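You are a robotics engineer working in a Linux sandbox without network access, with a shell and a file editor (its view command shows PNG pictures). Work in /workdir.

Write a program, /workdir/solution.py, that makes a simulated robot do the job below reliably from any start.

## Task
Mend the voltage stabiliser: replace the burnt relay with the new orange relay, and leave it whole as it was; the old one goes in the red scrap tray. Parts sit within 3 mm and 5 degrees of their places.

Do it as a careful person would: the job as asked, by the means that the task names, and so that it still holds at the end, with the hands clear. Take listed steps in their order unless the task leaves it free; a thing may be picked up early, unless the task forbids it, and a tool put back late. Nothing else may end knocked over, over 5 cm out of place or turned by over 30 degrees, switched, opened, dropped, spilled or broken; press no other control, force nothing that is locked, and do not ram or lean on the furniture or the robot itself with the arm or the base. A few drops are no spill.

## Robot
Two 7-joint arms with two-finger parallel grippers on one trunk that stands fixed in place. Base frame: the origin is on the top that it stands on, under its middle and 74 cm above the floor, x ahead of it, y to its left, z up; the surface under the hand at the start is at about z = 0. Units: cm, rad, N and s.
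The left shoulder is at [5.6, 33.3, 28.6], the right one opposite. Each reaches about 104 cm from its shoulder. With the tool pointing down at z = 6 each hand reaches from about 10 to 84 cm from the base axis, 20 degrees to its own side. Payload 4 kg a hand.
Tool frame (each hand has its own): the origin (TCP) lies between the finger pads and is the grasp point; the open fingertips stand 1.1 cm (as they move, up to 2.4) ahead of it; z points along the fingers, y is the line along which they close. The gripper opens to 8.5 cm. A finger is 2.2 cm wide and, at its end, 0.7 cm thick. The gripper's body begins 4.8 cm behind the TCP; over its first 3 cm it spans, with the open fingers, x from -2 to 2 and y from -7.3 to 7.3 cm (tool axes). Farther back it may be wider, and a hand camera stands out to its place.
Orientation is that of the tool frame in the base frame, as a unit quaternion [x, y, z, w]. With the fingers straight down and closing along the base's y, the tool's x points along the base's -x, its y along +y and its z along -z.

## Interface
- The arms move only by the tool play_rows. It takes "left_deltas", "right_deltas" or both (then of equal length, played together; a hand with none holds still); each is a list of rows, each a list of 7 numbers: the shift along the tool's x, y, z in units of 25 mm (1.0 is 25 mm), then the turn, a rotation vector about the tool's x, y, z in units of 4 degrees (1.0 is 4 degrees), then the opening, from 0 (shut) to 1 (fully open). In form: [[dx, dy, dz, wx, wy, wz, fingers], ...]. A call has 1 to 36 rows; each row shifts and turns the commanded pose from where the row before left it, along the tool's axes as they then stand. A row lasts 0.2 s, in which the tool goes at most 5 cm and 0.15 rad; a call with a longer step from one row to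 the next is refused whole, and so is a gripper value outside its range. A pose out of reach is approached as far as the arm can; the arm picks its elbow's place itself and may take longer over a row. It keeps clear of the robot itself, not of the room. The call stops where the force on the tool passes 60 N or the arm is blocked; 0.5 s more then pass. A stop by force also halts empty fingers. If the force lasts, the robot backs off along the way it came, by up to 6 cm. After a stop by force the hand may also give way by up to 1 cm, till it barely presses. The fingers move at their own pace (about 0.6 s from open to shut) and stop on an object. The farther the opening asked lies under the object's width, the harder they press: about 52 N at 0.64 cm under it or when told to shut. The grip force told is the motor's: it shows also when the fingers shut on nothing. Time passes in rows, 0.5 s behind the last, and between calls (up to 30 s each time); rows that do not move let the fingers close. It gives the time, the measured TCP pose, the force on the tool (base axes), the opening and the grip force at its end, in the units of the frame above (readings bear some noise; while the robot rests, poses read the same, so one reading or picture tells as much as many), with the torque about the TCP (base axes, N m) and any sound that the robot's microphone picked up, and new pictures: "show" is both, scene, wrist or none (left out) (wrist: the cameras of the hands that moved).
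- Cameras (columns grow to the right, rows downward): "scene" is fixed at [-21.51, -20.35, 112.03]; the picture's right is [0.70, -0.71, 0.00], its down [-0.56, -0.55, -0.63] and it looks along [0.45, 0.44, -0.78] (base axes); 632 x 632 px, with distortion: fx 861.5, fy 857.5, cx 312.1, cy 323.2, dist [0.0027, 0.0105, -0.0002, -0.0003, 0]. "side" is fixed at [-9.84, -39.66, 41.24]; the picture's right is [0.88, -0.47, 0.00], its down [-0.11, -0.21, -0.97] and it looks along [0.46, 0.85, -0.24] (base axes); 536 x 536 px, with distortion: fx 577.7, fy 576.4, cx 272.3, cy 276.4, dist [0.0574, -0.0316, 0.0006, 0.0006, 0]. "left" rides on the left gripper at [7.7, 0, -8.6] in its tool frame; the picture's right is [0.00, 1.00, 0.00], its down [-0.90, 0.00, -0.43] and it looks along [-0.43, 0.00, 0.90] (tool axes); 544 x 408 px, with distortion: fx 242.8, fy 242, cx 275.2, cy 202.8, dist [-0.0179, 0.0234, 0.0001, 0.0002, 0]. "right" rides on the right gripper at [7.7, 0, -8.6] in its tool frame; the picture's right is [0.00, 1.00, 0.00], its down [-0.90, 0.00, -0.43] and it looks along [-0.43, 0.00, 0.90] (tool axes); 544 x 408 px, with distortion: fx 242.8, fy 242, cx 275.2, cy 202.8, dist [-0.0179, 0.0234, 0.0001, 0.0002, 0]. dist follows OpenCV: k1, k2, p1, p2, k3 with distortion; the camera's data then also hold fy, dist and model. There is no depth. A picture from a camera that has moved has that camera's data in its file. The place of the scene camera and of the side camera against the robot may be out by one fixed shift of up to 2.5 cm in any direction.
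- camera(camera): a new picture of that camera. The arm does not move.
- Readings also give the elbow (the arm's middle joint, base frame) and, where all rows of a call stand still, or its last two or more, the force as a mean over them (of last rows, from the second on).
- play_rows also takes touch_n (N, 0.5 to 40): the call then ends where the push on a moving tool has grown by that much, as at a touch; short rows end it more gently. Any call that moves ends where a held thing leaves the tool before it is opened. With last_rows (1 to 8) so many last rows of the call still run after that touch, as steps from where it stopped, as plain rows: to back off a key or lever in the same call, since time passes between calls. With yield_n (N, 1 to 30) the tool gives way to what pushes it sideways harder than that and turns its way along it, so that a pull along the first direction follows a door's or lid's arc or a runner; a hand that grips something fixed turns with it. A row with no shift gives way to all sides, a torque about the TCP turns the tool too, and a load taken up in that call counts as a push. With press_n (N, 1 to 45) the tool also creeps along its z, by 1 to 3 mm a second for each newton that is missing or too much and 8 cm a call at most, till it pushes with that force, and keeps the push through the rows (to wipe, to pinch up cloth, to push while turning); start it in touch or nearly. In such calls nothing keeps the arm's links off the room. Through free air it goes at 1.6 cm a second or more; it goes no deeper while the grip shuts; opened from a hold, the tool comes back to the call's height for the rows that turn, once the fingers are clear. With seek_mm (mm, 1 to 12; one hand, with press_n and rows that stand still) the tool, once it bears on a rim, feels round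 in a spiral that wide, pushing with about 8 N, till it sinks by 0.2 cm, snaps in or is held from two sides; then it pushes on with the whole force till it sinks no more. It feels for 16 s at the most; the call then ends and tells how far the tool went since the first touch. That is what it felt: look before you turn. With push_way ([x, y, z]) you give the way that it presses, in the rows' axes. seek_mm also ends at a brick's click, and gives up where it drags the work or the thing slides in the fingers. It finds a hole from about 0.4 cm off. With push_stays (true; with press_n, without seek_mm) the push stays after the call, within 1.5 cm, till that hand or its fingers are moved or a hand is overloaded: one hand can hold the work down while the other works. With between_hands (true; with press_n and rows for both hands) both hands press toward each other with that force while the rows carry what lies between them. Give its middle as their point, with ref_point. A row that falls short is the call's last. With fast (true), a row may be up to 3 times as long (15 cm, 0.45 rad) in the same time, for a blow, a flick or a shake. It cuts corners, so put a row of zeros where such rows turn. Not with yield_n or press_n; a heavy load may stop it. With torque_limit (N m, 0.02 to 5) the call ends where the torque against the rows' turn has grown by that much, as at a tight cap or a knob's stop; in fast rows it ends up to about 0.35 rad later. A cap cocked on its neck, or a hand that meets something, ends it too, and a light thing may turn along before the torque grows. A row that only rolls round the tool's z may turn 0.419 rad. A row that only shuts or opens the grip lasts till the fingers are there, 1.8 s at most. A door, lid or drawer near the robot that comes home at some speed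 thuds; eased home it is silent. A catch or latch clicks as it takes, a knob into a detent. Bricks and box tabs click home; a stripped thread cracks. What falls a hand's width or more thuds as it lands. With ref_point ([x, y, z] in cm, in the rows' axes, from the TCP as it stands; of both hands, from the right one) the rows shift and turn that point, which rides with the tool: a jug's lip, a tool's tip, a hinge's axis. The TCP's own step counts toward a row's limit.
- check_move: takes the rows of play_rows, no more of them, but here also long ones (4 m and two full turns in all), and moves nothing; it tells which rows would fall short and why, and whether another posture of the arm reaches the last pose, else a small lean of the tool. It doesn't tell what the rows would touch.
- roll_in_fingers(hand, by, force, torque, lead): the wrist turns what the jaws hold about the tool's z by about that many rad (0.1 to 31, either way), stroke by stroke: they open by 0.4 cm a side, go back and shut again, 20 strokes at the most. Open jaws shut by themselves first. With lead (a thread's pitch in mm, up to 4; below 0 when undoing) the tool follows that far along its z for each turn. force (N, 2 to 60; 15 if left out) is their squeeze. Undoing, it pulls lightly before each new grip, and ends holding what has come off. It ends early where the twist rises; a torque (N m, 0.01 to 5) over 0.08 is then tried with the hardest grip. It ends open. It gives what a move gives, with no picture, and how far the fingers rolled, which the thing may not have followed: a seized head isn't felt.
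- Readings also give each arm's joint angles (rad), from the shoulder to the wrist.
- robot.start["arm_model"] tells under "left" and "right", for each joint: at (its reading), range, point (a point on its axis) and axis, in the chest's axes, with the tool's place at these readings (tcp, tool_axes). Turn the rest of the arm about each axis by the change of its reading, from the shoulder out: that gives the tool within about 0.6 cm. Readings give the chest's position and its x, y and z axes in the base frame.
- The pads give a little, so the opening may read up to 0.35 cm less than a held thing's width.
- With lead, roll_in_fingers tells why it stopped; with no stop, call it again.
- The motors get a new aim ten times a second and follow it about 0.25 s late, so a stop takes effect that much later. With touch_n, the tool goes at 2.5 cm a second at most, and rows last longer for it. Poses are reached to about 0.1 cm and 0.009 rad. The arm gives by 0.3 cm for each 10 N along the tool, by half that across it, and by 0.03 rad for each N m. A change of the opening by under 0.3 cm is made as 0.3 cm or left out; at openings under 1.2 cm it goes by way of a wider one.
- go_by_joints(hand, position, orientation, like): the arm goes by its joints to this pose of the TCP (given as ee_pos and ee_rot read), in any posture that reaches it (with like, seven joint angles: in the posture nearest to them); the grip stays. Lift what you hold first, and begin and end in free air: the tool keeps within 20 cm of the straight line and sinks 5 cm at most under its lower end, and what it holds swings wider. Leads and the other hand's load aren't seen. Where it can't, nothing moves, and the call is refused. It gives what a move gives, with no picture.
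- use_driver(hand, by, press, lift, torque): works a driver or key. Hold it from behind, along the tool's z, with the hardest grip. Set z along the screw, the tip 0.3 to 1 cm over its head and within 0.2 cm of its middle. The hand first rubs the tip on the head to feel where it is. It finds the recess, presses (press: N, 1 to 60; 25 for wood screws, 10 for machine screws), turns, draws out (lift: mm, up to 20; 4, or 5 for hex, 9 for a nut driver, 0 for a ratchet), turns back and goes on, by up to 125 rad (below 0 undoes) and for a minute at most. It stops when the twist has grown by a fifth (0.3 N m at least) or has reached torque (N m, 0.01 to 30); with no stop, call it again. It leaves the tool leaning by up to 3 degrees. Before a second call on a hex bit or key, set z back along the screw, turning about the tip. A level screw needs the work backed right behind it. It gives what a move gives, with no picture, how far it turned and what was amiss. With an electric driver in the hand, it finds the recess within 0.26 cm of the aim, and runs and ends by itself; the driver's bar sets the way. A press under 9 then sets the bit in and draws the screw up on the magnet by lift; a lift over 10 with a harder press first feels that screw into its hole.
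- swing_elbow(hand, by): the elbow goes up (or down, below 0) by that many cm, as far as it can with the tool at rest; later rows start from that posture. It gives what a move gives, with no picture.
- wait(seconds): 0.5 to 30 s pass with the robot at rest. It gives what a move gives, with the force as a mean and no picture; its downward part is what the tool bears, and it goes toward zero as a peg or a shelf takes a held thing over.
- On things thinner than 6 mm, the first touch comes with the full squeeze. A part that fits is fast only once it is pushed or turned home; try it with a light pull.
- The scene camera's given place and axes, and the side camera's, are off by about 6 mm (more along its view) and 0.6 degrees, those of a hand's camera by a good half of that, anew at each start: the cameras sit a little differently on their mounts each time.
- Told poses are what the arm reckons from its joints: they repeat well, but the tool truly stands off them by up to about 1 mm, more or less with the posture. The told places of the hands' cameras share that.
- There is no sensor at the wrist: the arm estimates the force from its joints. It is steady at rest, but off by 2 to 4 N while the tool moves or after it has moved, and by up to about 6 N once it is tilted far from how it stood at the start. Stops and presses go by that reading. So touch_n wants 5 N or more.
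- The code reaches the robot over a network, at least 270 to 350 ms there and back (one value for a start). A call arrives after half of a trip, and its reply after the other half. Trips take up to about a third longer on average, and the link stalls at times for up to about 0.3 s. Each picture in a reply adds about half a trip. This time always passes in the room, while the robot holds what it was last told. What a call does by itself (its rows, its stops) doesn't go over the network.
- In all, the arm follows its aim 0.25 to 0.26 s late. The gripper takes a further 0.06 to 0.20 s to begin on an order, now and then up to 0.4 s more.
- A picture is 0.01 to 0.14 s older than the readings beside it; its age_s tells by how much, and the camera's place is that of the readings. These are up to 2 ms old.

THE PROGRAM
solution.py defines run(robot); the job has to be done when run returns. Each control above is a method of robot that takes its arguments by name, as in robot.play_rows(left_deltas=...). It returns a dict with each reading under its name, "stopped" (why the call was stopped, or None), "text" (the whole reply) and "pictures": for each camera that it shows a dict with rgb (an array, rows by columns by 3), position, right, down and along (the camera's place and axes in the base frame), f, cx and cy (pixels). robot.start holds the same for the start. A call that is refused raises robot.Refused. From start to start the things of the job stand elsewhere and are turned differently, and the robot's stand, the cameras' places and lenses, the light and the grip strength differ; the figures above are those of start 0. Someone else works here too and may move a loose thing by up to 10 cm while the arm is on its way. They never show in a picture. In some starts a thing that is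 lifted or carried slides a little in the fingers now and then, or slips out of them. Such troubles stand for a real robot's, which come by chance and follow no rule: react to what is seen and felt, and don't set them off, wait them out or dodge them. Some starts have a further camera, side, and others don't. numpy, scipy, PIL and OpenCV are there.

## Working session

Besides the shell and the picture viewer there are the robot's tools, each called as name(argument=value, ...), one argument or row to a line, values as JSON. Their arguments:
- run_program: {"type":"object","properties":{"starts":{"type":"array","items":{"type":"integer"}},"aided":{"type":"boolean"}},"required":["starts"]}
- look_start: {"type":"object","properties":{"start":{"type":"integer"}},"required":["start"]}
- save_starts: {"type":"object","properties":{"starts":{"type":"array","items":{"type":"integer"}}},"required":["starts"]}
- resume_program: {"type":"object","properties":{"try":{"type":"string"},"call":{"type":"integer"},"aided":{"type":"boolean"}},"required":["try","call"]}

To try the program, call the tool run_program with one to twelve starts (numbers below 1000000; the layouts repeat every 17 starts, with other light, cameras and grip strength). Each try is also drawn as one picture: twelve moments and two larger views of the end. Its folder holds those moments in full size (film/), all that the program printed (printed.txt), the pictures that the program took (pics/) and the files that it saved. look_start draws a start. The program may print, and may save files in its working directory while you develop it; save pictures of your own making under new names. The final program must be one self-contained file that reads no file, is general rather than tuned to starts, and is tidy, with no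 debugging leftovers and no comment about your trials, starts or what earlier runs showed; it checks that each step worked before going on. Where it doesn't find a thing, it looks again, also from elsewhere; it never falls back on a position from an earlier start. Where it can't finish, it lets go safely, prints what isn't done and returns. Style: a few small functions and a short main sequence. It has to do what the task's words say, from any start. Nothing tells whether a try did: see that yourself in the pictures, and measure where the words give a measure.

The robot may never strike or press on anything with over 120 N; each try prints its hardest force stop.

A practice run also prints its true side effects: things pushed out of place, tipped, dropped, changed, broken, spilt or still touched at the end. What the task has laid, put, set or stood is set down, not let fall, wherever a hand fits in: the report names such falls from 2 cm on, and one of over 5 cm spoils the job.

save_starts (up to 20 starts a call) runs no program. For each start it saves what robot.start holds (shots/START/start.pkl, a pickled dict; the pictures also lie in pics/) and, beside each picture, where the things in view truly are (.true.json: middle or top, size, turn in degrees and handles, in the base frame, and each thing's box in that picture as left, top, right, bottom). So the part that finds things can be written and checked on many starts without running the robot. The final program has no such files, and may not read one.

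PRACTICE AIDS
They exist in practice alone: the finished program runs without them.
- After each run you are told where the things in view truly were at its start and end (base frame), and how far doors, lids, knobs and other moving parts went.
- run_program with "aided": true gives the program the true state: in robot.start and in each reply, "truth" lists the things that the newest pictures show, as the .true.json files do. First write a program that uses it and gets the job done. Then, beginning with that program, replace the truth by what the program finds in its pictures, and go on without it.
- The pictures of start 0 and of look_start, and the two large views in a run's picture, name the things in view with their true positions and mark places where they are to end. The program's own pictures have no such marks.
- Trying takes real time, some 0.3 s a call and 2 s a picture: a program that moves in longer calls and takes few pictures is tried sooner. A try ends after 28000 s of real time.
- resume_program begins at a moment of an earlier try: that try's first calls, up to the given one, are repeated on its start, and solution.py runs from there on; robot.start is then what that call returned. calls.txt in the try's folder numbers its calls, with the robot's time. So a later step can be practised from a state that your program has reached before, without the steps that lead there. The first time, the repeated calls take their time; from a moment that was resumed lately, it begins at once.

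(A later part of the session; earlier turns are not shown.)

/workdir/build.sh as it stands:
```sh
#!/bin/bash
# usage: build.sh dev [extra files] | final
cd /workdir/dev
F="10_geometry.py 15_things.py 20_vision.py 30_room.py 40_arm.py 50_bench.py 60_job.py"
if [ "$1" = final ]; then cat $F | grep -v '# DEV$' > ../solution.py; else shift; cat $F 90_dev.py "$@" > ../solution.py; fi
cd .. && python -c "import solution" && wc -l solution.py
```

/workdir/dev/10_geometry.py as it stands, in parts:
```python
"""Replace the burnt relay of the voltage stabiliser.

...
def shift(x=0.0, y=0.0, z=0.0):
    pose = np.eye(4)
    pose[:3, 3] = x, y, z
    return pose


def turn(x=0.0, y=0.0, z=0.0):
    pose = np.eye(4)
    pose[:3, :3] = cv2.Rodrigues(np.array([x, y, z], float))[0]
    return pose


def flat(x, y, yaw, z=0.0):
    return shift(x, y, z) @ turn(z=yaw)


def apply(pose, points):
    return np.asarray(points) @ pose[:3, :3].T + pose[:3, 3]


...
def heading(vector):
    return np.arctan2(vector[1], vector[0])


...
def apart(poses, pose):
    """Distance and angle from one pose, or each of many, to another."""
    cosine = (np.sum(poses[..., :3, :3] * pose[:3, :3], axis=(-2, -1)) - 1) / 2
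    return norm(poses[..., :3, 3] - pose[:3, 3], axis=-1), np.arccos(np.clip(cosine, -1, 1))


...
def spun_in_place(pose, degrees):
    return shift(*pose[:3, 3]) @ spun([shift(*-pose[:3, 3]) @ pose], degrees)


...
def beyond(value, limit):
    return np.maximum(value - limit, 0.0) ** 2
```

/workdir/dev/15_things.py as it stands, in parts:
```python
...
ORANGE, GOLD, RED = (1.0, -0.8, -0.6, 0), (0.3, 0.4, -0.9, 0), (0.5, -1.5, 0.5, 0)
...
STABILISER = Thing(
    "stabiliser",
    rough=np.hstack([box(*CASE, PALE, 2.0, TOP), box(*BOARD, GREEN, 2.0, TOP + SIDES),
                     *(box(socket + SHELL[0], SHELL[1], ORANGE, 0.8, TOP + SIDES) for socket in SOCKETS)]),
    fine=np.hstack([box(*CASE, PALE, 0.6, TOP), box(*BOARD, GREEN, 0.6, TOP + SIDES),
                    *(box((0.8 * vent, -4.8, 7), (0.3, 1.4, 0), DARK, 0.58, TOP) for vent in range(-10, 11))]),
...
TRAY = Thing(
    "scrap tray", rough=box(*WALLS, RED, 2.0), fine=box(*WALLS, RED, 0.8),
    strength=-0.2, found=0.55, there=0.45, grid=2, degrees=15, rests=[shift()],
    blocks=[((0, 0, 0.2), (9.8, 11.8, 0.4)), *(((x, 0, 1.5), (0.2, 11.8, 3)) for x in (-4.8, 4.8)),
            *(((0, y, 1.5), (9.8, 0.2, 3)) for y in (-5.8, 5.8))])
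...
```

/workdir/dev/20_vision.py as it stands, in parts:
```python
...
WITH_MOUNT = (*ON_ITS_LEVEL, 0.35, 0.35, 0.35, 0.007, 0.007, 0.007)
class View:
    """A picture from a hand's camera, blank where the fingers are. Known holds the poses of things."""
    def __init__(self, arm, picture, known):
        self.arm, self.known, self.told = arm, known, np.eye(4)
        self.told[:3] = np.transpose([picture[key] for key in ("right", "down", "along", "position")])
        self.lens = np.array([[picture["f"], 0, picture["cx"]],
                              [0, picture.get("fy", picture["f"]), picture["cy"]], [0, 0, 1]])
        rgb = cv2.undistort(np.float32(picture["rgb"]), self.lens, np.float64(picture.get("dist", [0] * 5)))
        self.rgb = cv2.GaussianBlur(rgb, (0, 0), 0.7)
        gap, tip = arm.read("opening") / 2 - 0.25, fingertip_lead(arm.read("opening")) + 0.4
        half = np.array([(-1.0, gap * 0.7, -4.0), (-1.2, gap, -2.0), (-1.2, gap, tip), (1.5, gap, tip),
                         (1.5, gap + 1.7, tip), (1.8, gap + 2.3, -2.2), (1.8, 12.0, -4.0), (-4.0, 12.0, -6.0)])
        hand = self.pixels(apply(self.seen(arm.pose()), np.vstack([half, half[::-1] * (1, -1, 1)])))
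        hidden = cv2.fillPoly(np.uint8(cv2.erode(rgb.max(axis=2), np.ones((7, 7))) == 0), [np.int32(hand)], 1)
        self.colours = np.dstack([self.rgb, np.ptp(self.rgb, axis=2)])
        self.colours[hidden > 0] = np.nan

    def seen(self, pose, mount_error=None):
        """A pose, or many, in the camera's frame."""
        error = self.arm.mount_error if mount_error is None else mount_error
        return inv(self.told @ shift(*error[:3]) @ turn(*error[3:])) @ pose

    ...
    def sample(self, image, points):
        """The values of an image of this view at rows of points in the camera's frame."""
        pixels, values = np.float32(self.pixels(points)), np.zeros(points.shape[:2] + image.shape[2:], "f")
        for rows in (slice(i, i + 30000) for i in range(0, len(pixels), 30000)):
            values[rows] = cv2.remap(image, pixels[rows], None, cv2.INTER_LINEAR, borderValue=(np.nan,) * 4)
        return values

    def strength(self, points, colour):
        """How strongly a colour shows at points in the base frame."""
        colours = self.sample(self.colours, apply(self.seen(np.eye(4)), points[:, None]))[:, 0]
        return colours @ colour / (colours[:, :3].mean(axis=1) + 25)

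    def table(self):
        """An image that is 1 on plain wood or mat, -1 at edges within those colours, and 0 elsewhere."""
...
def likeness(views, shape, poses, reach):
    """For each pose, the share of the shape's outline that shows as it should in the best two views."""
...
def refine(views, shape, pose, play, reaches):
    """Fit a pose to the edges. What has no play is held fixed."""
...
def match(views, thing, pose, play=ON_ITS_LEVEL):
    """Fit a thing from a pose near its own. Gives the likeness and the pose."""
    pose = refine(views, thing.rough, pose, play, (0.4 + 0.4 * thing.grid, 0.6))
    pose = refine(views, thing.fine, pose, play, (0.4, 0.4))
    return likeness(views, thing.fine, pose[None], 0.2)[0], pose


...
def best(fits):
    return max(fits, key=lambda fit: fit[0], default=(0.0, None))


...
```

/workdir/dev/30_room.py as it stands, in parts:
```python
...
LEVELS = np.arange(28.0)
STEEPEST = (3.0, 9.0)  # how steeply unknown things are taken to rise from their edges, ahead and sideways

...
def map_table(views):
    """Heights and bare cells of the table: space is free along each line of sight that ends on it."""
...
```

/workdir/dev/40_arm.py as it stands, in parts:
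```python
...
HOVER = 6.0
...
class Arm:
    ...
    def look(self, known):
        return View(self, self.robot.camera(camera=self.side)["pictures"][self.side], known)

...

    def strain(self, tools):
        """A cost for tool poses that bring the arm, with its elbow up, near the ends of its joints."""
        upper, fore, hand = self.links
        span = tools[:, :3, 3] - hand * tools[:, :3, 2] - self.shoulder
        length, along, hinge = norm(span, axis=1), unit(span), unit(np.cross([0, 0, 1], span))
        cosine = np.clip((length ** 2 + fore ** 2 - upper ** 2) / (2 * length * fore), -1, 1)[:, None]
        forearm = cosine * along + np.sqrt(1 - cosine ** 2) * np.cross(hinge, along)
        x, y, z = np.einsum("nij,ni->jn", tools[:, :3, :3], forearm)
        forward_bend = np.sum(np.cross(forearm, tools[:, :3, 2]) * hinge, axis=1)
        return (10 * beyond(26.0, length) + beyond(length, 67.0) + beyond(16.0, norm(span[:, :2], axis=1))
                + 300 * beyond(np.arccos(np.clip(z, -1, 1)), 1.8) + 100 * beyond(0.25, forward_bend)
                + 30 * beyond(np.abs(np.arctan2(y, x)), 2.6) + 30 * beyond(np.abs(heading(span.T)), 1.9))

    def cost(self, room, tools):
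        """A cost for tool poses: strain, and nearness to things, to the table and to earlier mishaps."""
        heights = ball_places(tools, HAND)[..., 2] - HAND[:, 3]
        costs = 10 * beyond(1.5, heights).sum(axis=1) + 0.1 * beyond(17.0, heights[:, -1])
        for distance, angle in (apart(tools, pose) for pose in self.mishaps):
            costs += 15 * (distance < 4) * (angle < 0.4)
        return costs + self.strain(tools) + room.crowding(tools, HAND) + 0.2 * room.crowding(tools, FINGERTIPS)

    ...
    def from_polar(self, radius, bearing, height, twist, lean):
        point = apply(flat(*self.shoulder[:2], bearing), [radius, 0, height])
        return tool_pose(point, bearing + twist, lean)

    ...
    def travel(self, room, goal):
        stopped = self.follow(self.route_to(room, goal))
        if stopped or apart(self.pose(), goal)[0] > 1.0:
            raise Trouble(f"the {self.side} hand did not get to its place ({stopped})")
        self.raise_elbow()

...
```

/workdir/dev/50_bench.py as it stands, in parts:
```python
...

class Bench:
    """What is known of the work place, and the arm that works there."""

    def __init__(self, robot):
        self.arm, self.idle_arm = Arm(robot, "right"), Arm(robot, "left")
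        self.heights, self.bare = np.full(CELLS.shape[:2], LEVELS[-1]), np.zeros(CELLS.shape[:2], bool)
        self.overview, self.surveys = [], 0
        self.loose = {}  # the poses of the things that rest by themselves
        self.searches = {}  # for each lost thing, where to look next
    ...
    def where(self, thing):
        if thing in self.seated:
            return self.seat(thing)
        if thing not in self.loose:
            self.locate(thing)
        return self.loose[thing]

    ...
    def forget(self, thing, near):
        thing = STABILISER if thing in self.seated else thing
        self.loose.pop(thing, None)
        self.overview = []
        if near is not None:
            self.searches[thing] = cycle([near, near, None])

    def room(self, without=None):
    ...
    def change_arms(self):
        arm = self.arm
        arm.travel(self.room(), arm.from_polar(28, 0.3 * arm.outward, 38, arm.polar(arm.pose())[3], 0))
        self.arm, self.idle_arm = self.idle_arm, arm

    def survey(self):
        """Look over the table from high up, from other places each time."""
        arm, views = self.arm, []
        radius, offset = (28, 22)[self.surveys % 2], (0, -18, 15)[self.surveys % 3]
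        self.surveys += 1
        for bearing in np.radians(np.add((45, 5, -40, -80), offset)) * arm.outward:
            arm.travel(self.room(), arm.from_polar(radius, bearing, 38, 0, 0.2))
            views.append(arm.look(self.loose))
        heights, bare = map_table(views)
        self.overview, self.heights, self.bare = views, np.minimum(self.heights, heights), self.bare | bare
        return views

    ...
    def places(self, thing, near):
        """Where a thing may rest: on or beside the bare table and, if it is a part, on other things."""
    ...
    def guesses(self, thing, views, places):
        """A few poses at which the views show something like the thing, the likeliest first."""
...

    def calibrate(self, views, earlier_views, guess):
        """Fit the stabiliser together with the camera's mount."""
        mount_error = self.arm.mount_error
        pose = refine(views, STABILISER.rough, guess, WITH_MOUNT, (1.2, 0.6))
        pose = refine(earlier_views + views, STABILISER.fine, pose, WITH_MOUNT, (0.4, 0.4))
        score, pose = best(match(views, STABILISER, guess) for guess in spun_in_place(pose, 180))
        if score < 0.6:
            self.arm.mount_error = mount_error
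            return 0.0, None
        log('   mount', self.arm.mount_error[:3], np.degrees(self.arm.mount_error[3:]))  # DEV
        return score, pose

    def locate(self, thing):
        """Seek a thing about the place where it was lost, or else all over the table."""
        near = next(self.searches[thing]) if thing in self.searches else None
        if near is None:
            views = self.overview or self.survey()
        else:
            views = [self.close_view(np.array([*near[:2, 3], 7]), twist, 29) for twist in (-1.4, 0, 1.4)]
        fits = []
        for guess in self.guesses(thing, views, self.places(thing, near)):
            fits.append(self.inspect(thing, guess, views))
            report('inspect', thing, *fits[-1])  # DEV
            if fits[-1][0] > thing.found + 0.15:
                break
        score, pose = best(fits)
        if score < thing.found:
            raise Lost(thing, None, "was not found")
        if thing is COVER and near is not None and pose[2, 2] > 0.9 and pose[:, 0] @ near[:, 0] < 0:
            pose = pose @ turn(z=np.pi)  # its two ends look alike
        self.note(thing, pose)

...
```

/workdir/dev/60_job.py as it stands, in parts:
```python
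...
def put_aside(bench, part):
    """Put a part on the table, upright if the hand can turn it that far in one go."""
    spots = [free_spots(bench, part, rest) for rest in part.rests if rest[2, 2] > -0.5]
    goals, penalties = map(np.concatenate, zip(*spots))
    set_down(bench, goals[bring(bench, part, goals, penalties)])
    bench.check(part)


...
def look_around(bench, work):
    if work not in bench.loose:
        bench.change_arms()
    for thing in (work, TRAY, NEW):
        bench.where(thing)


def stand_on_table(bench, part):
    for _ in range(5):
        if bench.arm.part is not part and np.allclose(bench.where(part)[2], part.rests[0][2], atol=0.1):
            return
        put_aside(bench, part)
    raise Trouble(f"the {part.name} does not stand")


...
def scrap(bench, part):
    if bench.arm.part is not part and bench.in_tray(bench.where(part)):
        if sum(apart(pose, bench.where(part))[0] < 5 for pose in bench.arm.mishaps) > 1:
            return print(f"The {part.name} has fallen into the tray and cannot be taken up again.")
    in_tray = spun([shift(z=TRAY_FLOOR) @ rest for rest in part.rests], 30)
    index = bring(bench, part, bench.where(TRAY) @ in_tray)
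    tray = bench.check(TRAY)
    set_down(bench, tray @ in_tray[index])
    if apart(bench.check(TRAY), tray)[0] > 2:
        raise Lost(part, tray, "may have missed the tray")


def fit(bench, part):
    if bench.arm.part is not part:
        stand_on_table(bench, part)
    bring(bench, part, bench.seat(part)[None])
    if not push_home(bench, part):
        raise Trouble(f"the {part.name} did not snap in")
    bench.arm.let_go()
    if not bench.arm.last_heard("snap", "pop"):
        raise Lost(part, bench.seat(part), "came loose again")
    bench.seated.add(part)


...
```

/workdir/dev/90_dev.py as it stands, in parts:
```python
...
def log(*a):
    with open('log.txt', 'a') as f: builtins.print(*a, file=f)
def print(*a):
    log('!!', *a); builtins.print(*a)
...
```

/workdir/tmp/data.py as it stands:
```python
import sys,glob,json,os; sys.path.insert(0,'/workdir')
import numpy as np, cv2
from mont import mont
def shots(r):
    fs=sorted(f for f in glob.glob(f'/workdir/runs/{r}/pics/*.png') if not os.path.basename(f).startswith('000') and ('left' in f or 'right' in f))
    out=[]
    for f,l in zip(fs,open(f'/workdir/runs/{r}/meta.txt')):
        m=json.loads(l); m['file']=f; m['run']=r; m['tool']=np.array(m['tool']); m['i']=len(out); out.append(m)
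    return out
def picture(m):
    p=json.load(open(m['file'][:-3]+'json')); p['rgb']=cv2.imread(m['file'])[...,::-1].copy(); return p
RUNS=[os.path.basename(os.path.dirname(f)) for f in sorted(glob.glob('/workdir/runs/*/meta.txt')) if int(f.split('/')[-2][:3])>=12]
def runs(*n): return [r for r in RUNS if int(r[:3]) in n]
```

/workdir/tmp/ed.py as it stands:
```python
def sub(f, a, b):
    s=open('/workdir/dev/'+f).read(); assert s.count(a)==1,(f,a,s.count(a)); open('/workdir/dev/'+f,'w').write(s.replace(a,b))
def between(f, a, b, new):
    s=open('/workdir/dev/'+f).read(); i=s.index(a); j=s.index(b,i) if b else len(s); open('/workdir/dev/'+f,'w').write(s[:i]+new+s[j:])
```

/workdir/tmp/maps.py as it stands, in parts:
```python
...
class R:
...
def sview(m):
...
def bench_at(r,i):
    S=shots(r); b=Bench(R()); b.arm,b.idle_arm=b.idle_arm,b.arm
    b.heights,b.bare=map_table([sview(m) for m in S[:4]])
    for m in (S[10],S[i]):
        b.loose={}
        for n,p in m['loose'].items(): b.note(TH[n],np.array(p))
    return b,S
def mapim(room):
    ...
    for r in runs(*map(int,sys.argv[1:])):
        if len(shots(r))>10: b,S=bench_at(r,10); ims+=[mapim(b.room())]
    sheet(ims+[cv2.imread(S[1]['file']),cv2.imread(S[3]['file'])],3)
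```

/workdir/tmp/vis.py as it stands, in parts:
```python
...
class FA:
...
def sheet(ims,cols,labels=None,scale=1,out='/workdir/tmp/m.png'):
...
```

View /workdir/tmp/m.png

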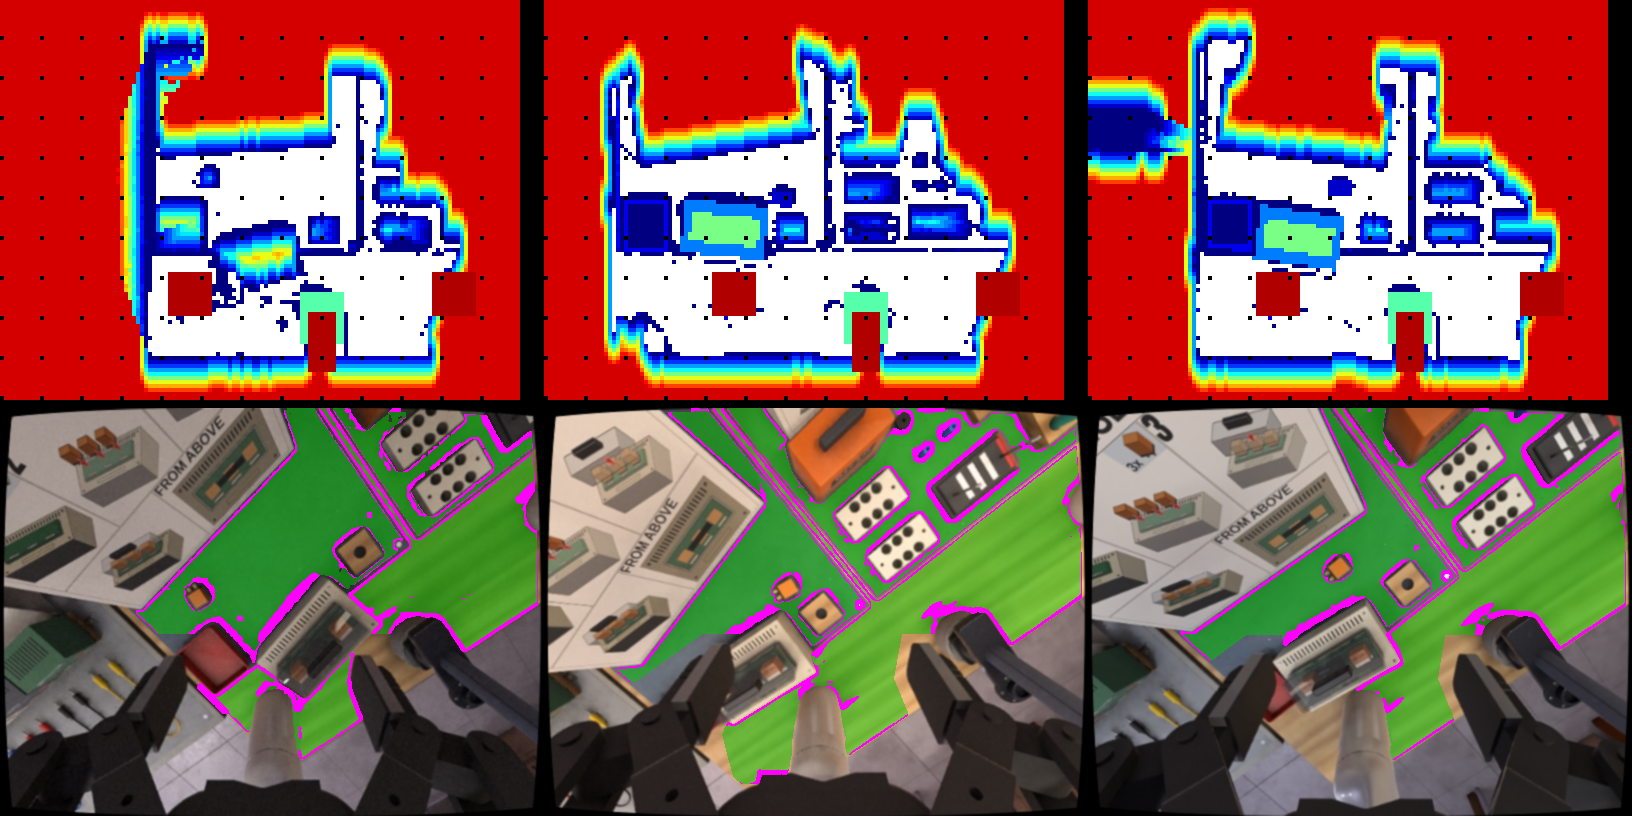

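```bash
cd /workdir/tmp && cat > dbg.py <<'E'
from maps import *
r='039_start41'
b,S=bench_at(r,16)
pose=flat(23.3,35,np.pi/2)
for i in (0,1,2,3,10,11,12,13):
    v=sview({**S[i],'mount':S[16]['mount'],'loose':S[16]['loose']})
    p=np.array([[24,34,1.5],[22,36,1.5]])
    print(i,v.strength(p,RED),v.sample(v.colours,apply(v.seen(np.eye(4)),p[:,None]))[0,0],likeness([v],TRAY.rough,pose[None],1.2),match([v],TRAY,pose)[0])
E
python dbg.py; grep -B4 "left the fingers" ../runs/039_start4[78]/log.txt | cut -c19-170; grep -B2 "left the tool" ../runs/039_start4[78]/joints.txt | cut -c19-170
```

```text
0 [0.16 0.08] [145.1   52.36  45.5   99.6 ] [0.75] 0.7314890606972642
1 [0.17 0.12] [164.7   60.28  56.1  108.6 ] [1.] 0.8989738699297584
2 [ 0.09 -0.01] [152.95  64.59  60.96  91.99] [0.67] 0.6393090800471801
3 [0.12 0.05] [163.83  64.17  57.93 105.9 ] [0.43] 0.4158085679076839
10 [nan nan] [nan nan nan nan] [0.] 0.0
11 [nan nan] [nan nan nan nan] [0.] 0.0
12 [nan nan] [nan nan nan nan] [0.] 0.0
13 [nan nan] [nan nan nan nan] [0.] 0.0
7/log.txt-== stand_on_table new relay t 105.6 cpu 42
7/log.txt-   grip? 98.4 [12.57 -1.98  2.88  0.04 -0.35] [32.   6.   1.2] [37.58 -0.81  2.88 -1.28 -0.35]
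7/log.txt-check #10 new relay 0.95 [ 1.13 21.83  1.2 ] err [0.07 0.03 0.  ] yaw -0.4 tilt 90/90
7/log.txt-confirm #11 new relay 0.83 [ 1.13 21.83  1.2 ] err [0.07 0.03 0.  ] yaw -0.4 tilt 90/90
7/log.txt:!! Trouble: the new relay has left the fingers.

7/log.txt-inspect #16 new relay 0.95 [ 0.97 22.11  1.2 ] err [-0.02 -0.01  0.  ] yaw 0.5 tilt 90/90
7/log.txt-   grip? 40.4 [12.46 -2.02  2.89 -0.28 -0.44] [32.   4.   1.2] [39.09 -0.85  2.89 -1.24 -0.44]
7/log.txt-check #17 new relay 0.99 [ 1.02 22.08  1.2 ] err [ 0.04 -0.04  0.  ] yaw 0.3 tilt 90/90
7/log.txt-confirm #18 new relay 0.83 [ 1.02 22.08  1.2 ] err [ 0.04 -0.04  0.  ] yaw 0.3 tilt 90/90
7/log.txt:!! Trouble: the new relay has left the fingers.

8/log.txt-== stand_on_table new relay t 103.7 cpu 40
8/log.txt-   grip? 26.7 [35.49 -1.39  2.8   1.55 -0.17] [ 16.  -10.    1.2] [44.08 -1.34  2.8   1.86 -0.17]
8/log.txt-check #10 new relay 0.96 [12.05 -1.98  1.2 ] err [-0.03 -0.01  0.  ] yaw -0.1 tilt 90/90
8/log.txt-confirm #11 new relay 0.83 [12.05 -1.98  1.2 ] err [-0.03 -0.01  0.  ] yaw -0.1 tilt 90/90
8/log.txt:!! Trouble: the new relay has left the fingers.
7/joints.txt-126.8 12 [12.63 -1.98  2.9   0.04 -0.35] [ 1.18  1.11 -1.25  2.53  1.12  1.02 -1.45]  
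7/joints.txt-129.4 12 [12.63 -1.98  5.04  0.04 -0.35] [ 1.14  1.06 -1.34  2.52  1.02  1.05 -1.4 ]  
7/joints.txt:130.8 12 [12.61 -1.99  8.85  0.04 -0.35] [ 1.06  0.98 -1.49  2.48  0.85  1.12 -1.3 ]  stopped in row 2 (left hand): the held thing left the

7/joints.txt-212.2 19 [12.59 -2.01  5.04 -0.29 -0.44] [ 1.88  0.59 -0.35  2.47  0.41  0.59 -0.32]  
7/joints.txt-213.4 19 [12.5  -2.01  8.87 -0.29 -0.44] [ 1.81  0.46 -0.44  2.44  0.31  0.75 -0.22]  
7/joints.txt:221.1 19 [39.03 -0.85 13.84 -1.25 -0.44] [1.3  0.57 0.26 1.79 0.27 1.04 0.86] thud stopped in row 31 (left hand): the held thing left the t

8/joints.txt-128.1 12 [35.46 -1.4   5.04  1.55 -0.18] [ 1.45  0.58  0.29  2.14 -0.64  0.57 -0.79]  
8/joints.txt-129.3 12 [35.43 -1.39  8.82  1.55 -0.18] [ 1.52  0.49  0.38  2.12 -0.56  0.69 -0.87]  
8/joints.txt:133.0 12 [44.11 -1.34  8.78  1.86 -0.17] [ 1.53  0.61  0.46  1.89 -0.64  0.78 -1.19]  stopped in row 12 (left hand): the held thing left th
```

```bash
cd /workdir/tmp && cat > dbg.py <<'E'
from maps import *
r='039_start41'
b,S=bench_at(r,16)
pose=flat(23.3,35,np.pi/2)
I=[i for i,m in enumerate(S) if m['tag'].startswith('survey')]
print([(i,round(likeness([sview(S[i])],TRAY.rough,pose[None],1.2)[0],2)) for i in I][:28].__str__().replace('np.float64',''))
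sheet([cv2.imread(S[i]['file']) for i in (10,11,12,23,24,25)],3)
E
python dbg.py
```

```text
[(0, (0.79)), (1, (1.0)), (2, (0.71)), (3, (0.52)), (10, (0.0)), (11, (0.0)), (12, (0.0)), (13, (0.0)), (22, (0.0)), (23, (0.0)), (24, (0.0)), (25, (0.0)), (32, (0.0)), (33, (0.0)), (34, (0.0)), (35, (0.0)), (42, (0.0)), (43, (0.0)), (44, (0.0)), (45, (0.0)), (52, (0.0)), (53, (0.0)), (54, (0.0)), (55, (0.0)), (62, (0.0)), (63, (0.0)), (64, (0.21)), (65, (0.0))]
```

View /workdir/tmp/m.png

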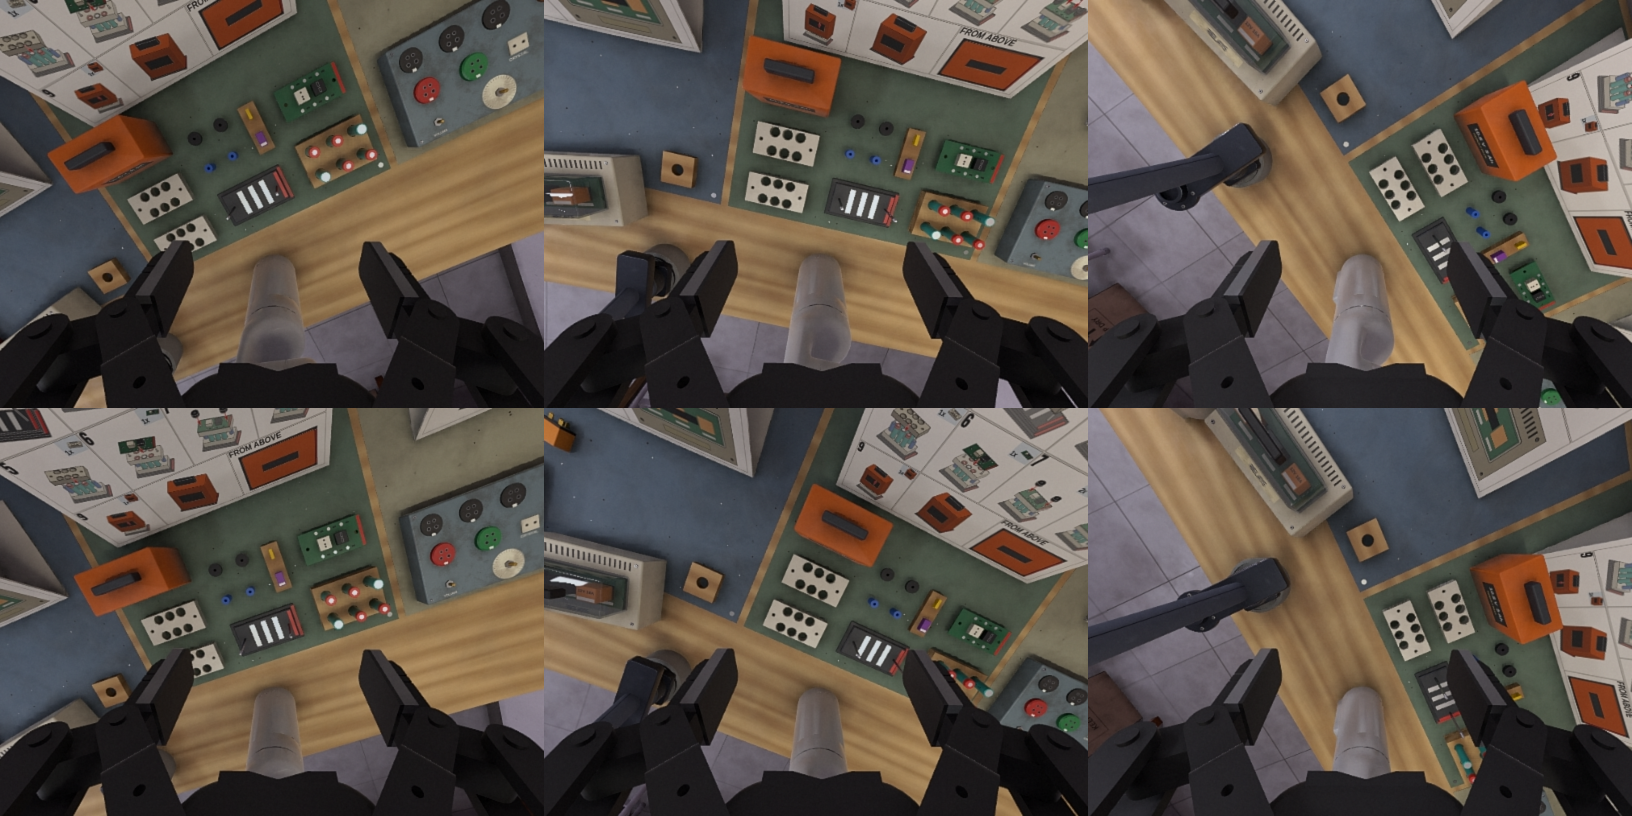

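```bash
cd /workdir && PYTHONPATH=tmp python - <<'E'
from ed import *
sub('60_job.py',"""    if work not in bench.loose:
        bench.change_arms()
""",'''    """The arms take turns to seek the work; the one on its side then does the job."""
    if work not in bench.loose and bench.surveys % 3 == 0:
        bench.change_arms()
    if bench.where(work)[1, 3] * bench.arm.outward < 0:
        bench.change_arms()
        bench.forget(work, bench.where(work))
''')
f='50_bench.py'
between(f,"    def calibrate(","    def locate(",'''    def calibrate(self, views, earlier_views, guess):
        """Fit the stabiliser together with the camera's mount, from places all along its row of relays."""
        fits = []
        for along in np.arange(-6, 6.1, 1.5):
            self.arm.mount_error = np.zeros(6)
            pose = refine(views, STABILISER.rough, guess @ shift(along), WITH_MOUNT, (1.2, 0.6))
            pose = refine(earlier_views + views, STABILISER.fine, pose, WITH_MOUNT, (0.4, 0.4))
            score, pose = best(match(views, STABILISER, way_round) for way_round in spun_in_place(pose, 180))
            doubt = 0.01 * beyond(np.abs(self.arm.mount_error / WITH_MOUNT[6:]), 2.0).sum()
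            fits.append((score - doubt, pose, self.arm.mount_error))
        score, pose, self.arm.mount_error = best(fits)
        log('   mount', self.arm.mount_error[:3], np.degrees(self.arm.mount_error[3:]))  # DEV
        self.tried = fits  # DEV
        return score, pose

''')
E
grep -n "def locate" -B3 dev/50_bench.py; ./build.sh dev; cd tmp; cat > cal.py <<'E'
from maps import *
import time
from multiprocessing import Pool
def one(r):
    S=shots(r)
    if len(S)<6 or not S[3]['tag'].startswith('survey') or S[4]['tag'].startswith('survey') and len(S)<8: return
    n=5 if S[4]['tag'].startswith('survey') else 4
    k=S[n+1]['known'].get('voltage stabiliser')
    if not k: return
    true=flat(*k['centre'][:2],np.radians(k['yaw']+180))
    b=Bench(R()); b.arm=FA(); b.arm.mount_error=np.zeros(6); b.arm.shoulder=np.array([5.6,33.3,28.6])
    V=[]
    for m in S[:n+2]: b.arm.m=m; V.append(View(b.arm,picture(m),{}))
    b.heights,b.bare=map_table(V[:n])
    e=lambda p:(lambda d:f"{d[0,3]:.1f}/{d[1,3]:.1f}/{np.degrees(heading(d[:,0])):.0f}")(inv(true)@p)
    G=b.guesses(STABILISER,V[:n],b.places(STABILISER,None))
    t=time.process_time(); sc,p=b.calibrate(V[n:],V[:n],G[0]); t=time.process_time()-t
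    bad=max([f[0] for f in b.tried if apart(f[1],true)[0]>0.4 or apart(f[1],true)[1]>0.1],default=0)
    good=sum(apart(f[1],true)[0]<0.25 and apart(f[1],true)[1]<0.1 for f in b.tried)
    flip=match(V[n:],STABILISER,p@turn(z=np.pi))[0]
    return f"{r[:3]}_{r[9:]} G {e(G[0])} -> {sc:.2f} {e(p)} n{good} bad {bad:.2f} flip {flip:.2f} m {np.abs(b.arm.mount_error/WITH_MOUNT[6:]).max():.1f} {t:.0f}s".replace('-0.0','0').replace('0.0','0')
seen={}
for r in RUNS: seen[r[9:]]=r
with Pool(2) as P:
    for o in P.imap(one,list(seen.values())):
        if o: print(o)
E
OMP_NUM_THREADS=1 timeout 560 python cal.py
```

```text
149-        self.tried = fits  # DEV
150-        return score, pose
151-
152:    def locate(self, thing):
1122 solution.py
012_0 G 0.2/0.2/1 -> 0.55 0/-0.1/1 n3 bad 0.42 flip 0.30 m 1.2 1s
012_5 G 0.4/0.3/0 -> 0.72 0/0/0 n2 bad 0.57 flip 0.29 m 1.0 2s
014_17 G -0.4/-0.1/-0 -> 0.86 0/0/0 n1 bad 0.64 flip 0.41 m 1.8 1s
014_18 G 0.3/0.5/1 -> 0.91 0/0/0 n1 bad 0.67 flip 0.47 m 1.1 1s
014_19 G 0.1/0.1/-0 -> 0.90 0.1/0/-0 n1 bad 0.70 flip 0.47 m 1.0 1s
014_20 G -0.3/-0.1/-1 -> 0.91 0/0/0 n1 bad 0.71 flip 0.47 m 1.0 1s
026_21 G 0/-0.1/1 -> 0.85 0/0/0 n2 bad 0.59 flip 0.43 m 0.9 2s
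028_23 G -0.1/0.2/-0 -> 0.84 0/0.1/0 n1 bad 0.70 flip 0.42 m 0.9 1s
014_24 G -0.2/0.2/-0 -> 0.89 0.1/0/-0 n1 bad 0.76 flip 0.47 m 1.1 2s
026_25 G 0.1/0.1/0 -> 0.88 0/0/0 n2 bad 0.64 flip 0.48 m 0.7 2s
016_30 G -0.2/0/-1 -> 0.91 0/0.1/-1 n1 bad 0.83 flip 0.47 m 0.6 2s
019_35 G -0.4/0.1/-0 -> 0.91 0/0/0 n1 bad 0.79 flip 0.50 m 1.1 2s
027_36 G 0.2/0.1/-0 -> 0.91 0.1/0/-1 n1 bad 0.80 flip 0.49 m 1.3 1s
022_37 G 0.1/0.2/0 -> 0.87 -0.1/0/-0 n2 bad 0.63 flip 0.49 m 0.8 2s
038_38 G 0.2/-0.2/0 -> 0.85 0/0.1/0 n1 bad 0.72 flip 0.44 m 0.7 2s
020_39 G -0.2/0.1/-0 -> 0.88 0/0/0 n1 bad 0.67 flip 0.41 m 0.9 1s
029_34 G -0.1/-0.1/0 -> 0.86 0.1/0/0 n1 bad 0.77 flip 0.43 m 0.6 2s
039_40 G 0.3/0.1/0 -> 0.87 0.1/0/0 n2 bad 0.60 flip 0.47 m 0.9 2s
039_41 G -4.4/-0.3/0 -> 0.82 0.1/0/0 n1 bad 0.64 flip 0.43 m 1.0 2s
039_42 G 0.2/-0.5/0 -> 0.95 0/0/0 n1 bad 0.80 flip 0.53 m 1.3 2s
039_43 G 0.8/-0.6/0 -> 0.85 0/0/0 n1 bad 0.61 flip 0.42 m 1.1 2s
039_44 G 3.1/-0.3/0 -> 0.84 0.1/0/-0 n1 bad 0.73 flip 0.45 m 2.5 2s
039_45 G 0/0/-0 -> 0.92 0/0/-0 n2 bad 0.62 flip 0.49 m 2.1 2s
039_46 G 0.3/0/0 -> 0.93 0/0.1/0 n1 bad 0.79 flip 0.52 m 0.8 2s
039_47 G -0.1/-0.1/-1 -> 0.85 0.1/0/-0 n2 bad 0.57 flip 0.43 m 1.0 2s
039_48 G 0/0/1 -> 0.87 0/-0.1/0 n1 bad 0.64 flip 0.46 m 1.4 2s
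```

```bash
cd /workdir && grep -h "^Trouble" runs/*/printed.txt | grep "moved\.\|not where" | sort | uniq -c; grep -B1 "stabiliser is not where\|stabiliser has moved\|tray is not where" runs/*/log.txt | grep -v '!!\|^--' | cut -c6-150 | head
```

```text
      2 Trouble: the burnt relay is not where it was.
      1 Trouble: the cover has moved.
      5 Trouble: the cover is not where it was.
      5 Trouble: the new relay has moved.
      4 Trouble: the new relay is not where it was.
```

```bash
cd /workdir && PYTHONPATH=tmp python - <<'E'
from ed import *
f='50_bench.py'
sub(f,"np.arange(-6, 6.1, 1.5)","np.arange(-6, 6.1, 0.5)")
between(f,"    def survey(","        heights, bare = map_table",'''    def survey(self):
        """Look over the table from high up, from other places each time."""
        arm, views = self.arm, []
        nearer, aside = (0, 6)[self.surveys % 2], (0, -0.3, 0.25)[self.surveys % 3]
        self.surveys += 1
        for radius, bearing, lean in LOOKOUTS:
            arm.travel(self.room(), arm.from_polar(radius - nearer, (bearing + aside) * arm.outward, 38, 0, lean))
            views.append(arm.look(self.loose))
''')
sub(f,"""class Bench:""","""# Radius, outward bearing and lean of the hand for looking over the table.
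LOOKOUTS = [(28, 0.8, 0.2), (28, 0.15, 0.2), (46, -0.2, 0.05), (28, -0.7, 0.2), (28, -1.4, 0.2)]


class Bench:""")
f='30_room.py'
sub(f,"STEEPEST = (3.0, 9.0)  # how steeply unknown things are taken to rise from their edges, ahead and sideways","STEEPEST = 8.0  # how steeply unknown things are taken to rise from their edges")
f='40_arm.py'
sub(f,"costs += 15 * (distance < 4) * (angle < 0.4)","costs += 15 * (distance < HOVER + 1) * (angle < 0.4)")
sub(f,"""    def strain(self, tools):""",'''    def mishaps_near(self, pose):
        return sum(apart(mishap, pose)[0] < HOVER + 2 for mishap in self.mishaps)

    def strain(self, tools):''')
f='60_job.py'
sub(f,"if sum(apart(pose, bench.where(part))[0] < 5 for pose in bench.arm.mishaps) > 1:","if bench.arm.mishaps_near(bench.where(part)) > 2:")
sub(f,"""    if bench.arm.part is not part:
        stand_on_table(bench, part)
""","""    if bench.arm.part is not part:
        if bench.arm.mishaps_near(bench.where(part)) > 1:
            put_aside(bench, part)
        stand_on_table(bench, part)
""")
E
sed -i 's/for m in S\[:4\]/for m in S[:5] if m["tag"].startswith("survey")/; s/for m in (S\[10\],S\[i\])/for m in (S[11],S[i])/; s/bench_at(r,10)/bench_at(r,11)/' tmp/maps.py; ./build.sh dev
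```

```text
1131 solution.py
```

run_program(
  starts=[45],
  aided=true,
)

```text
start 45: the program ran to its end; ended at 1681 s after 787 calls; force stops 0; side effects: none; picture: runs/040_start45/film.png
truly, at the start (base frame, cm): voltage stabiliser middle [20.0, 27.8, 3.9], turned -98.0 degrees; orange relay middle [20.7, 32.7, 9.1], turned 82.0 degrees; orange relay middle [19.3, 22.8, 9.1], turned 82.0 degrees; orange relay middle [32.5, 17.5, 1.2], turned -2.0 degrees; clear cover middle [20.0, 27.8, 10.8], turned -98.0 degrees; burnt relay middle [20.0, 27.8, 9.1], turned 82.0 degrees; red scrap tray top [23.3, 45.0, 0.4], turned 90.0 degrees; red scrap tray middle [23.3, 45.0, 1.5], turned -90.0 degrees; yellow banana plug middle [35.7, 63.2, 0.6], turned 90.0 degrees; orange pack cover middle [41.3, -10.5, 6.6], turned -90.0 degrees; leaflet middle [49.3, 26.4, 13.3], turned -97.0 degrees; yellow banana plug middle [35.7, 68.4, 0.6], turned 90.0 degrees; yellow banana lead middle [23.5, 65.8, 0.3]; relay block middle [21.8, 9.0, 0.8], turned -90.0 degrees; black banana plug middle [35.7, 75.2, 0.6], turned 90.0 degrees
truly, at the end (base frame, cm): voltage stabiliser middle [20.0, 27.8, 3.9], turned -98.0 degrees; orange relay middle [20.7, 32.7, 9.1], turned 82.0 degrees; orange relay middle [19.3, 22.8, 9.1], turned 82.0 degrees; orange relay middle [32.2, 6.4, 1.2], turned -30.0 degrees; clear cover middle [20.0, 27.8, 10.8], turned -98.0 degrees; burnt relay middle [23.5, 45.2, 2.6], turned -180.0 degrees; red scrap tray top [23.3, 45.0, 0.4], turned 90.0 degrees; relay block middle [21.8, 9.0, 0.8], turned -90.0 degrees; teal cell middle [26.6, -40.8, 3.8], turned -60.0 degrees; red scrap tray middle [23.3, 45.0, 1.5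], turned -90.0 degrees; teal cell middle [26.6, -45.0, 3.8], turned 80.0 degrees; teal cell middle [26.6, -49.2, 3.8], turned 10.0 degrees; teal cell middle [22.0, -40.8, 3.8], turned 160.0 degrees; leaflet middle [49.3, 26.4, 13.3], turned -97.0 degrees; teal cell middle [22.0, -45.0, 3.8], turned 90.0 degrees; green contact board middle [36.0, -45.0, 2.1], turned -90.0 degrees
Trouble: the new relay cannot be moved from where it seems to be.
Trouble: the new relay cannot be moved from where it seems to be.
Trouble: the new relay cannot be moved from where it seems to be.
Trouble: the new relay cannot be moved from where it seems to be.
Trouble: the new relay cannot be moved from where it seems to be.
Trouble: the new relay does not stand.
Trouble: the new relay does not stand.
Trouble: the new relay does not stand.
Trouble: the new relay does not stand.
Trouble: the new relay does not stand.
Not done: plug the new relay in.
```

```bash
cd /workdir && grep "grip?\|==\|!!" runs/040_start45/log.txt | cut -c1-130 | head -24; cd tmp; cat > dbg.py <<'E'
from maps import *
b,S=bench_at('040_start45',11); v=sview(S[2]); t=v.table(); im=np.uint8(v.rgb[...,::-1]).copy(); im[t>0]=im[t>0]//2+np.uint8((0,100,0)); im[t<0]=(255,0,255)
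sheet([mapim(b.room()),im],2)
E
python dbg.py
```

```text
== look_around stabiliser t 0.0 cpu 0
== stand_on_table new relay t 106.2 cpu 41
   grip? 30.0 [31.36 -0.57  2.81 -1.04 -0.7 ] [  8.  -24.    2.6] [56.31 -1.51  3.55 -1.11  0.87]
== stand_on_table cover t 154.8 cpu 49
   grip? 6.9 [15.1  -0.38 15.45 -1.34 -0.35] [34.  32.   6.5] [27.92 -0.05  8.45 -1.78 -0.35]
== single_out burnt relay t 193.7 cpu 51
== scrap burnt relay t 200.0 cpu 52
   grip? 19.0 [15.12 -0.39 10.71 -1.32 -0.52] [23.44 45.19  3.  ] [21.74  0.59  4.21 -0.59 -0.52]
== fit new relay t 238.9 cpu 53
   grip? 41.0 [56.61 -1.54  3.82 -2.66 -0.44] [20.04 27.72  9.5 ] [15.11 -0.39 10.72 -1.32 -0.44]
   grip? 47.5 [56.53 -1.54  3.81 -2.66 -0.52] [20.04 27.72  9.5 ] [15.13 -0.4  10.71 -1.32 -0.52]
   grip? 76.9 [56.53 -1.54  3.81  0.48  0.52] [20.04 27.72  9.5 ] [15.13 -0.4  10.71  1.82  0.52]
   grip? 92.4 [56.7  -1.54  3.81 -2.66 -0.35] [20.04 27.72  9.5 ] [15.08 -0.39 10.71 -1.33 -0.35]
   grip? 136.9 [56.61 -1.54  3.82  0.48  0.44] [20.04 27.72  9.5 ] [15.11 -0.39 10.72  1.82  0.44]
   grip? 170.8 [56.79 -1.54  3.78 -2.66 -0.26] [20.04 27.72  9.5 ] [15.06 -0.38 10.68 -1.34 -0.26]
!! Trouble: the new relay cannot be moved from where it seems to be.
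   grip? 40.9 [56.58 -1.54  3.82 -2.67 -0.44] [20.04 27.72  9.5 ] [15.11 -0.39 10.72 -1.32 -0.44]
   grip? 50.7 [56.5  -1.54  3.81 -2.67 -0.52] [20.04 27.72  9.5 ] [15.13 -0.4  10.71 -1.32 -0.52]
   grip? 78.6 [56.5  -1.54  3.81  0.48  0.52] [20.04 27.72  9.5 ] [15.13 -0.4  10.71  1.82  0.52]
   grip? 92.1 [56.66 -1.54  3.81 -2.67 -0.35] [20.04 27.72  9.5 ] [15.08 -0.39 10.71 -1.33 -0.35]
   grip? 134.2 [56.58 -1.54  3.82  0.48  0.44] [20.04 27.72  9.5 ] [15.11 -0.39 10.72  1.82  0.44]
   grip? 170.2 [56.75 -1.53  3.78 -2.67 -0.26] [20.04 27.72  9.5 ] [15.06 -0.38 10.68 -1.34 -0.26]
!! Trouble: the new relay cannot be moved from where it seems to be.
   grip? 41.0 [56.58 -1.54  3.82 -2.67 -0.44] [20.04 27.72  9.5 ] [15.11 -0.39 10.72 -1.32 -0.44]
```

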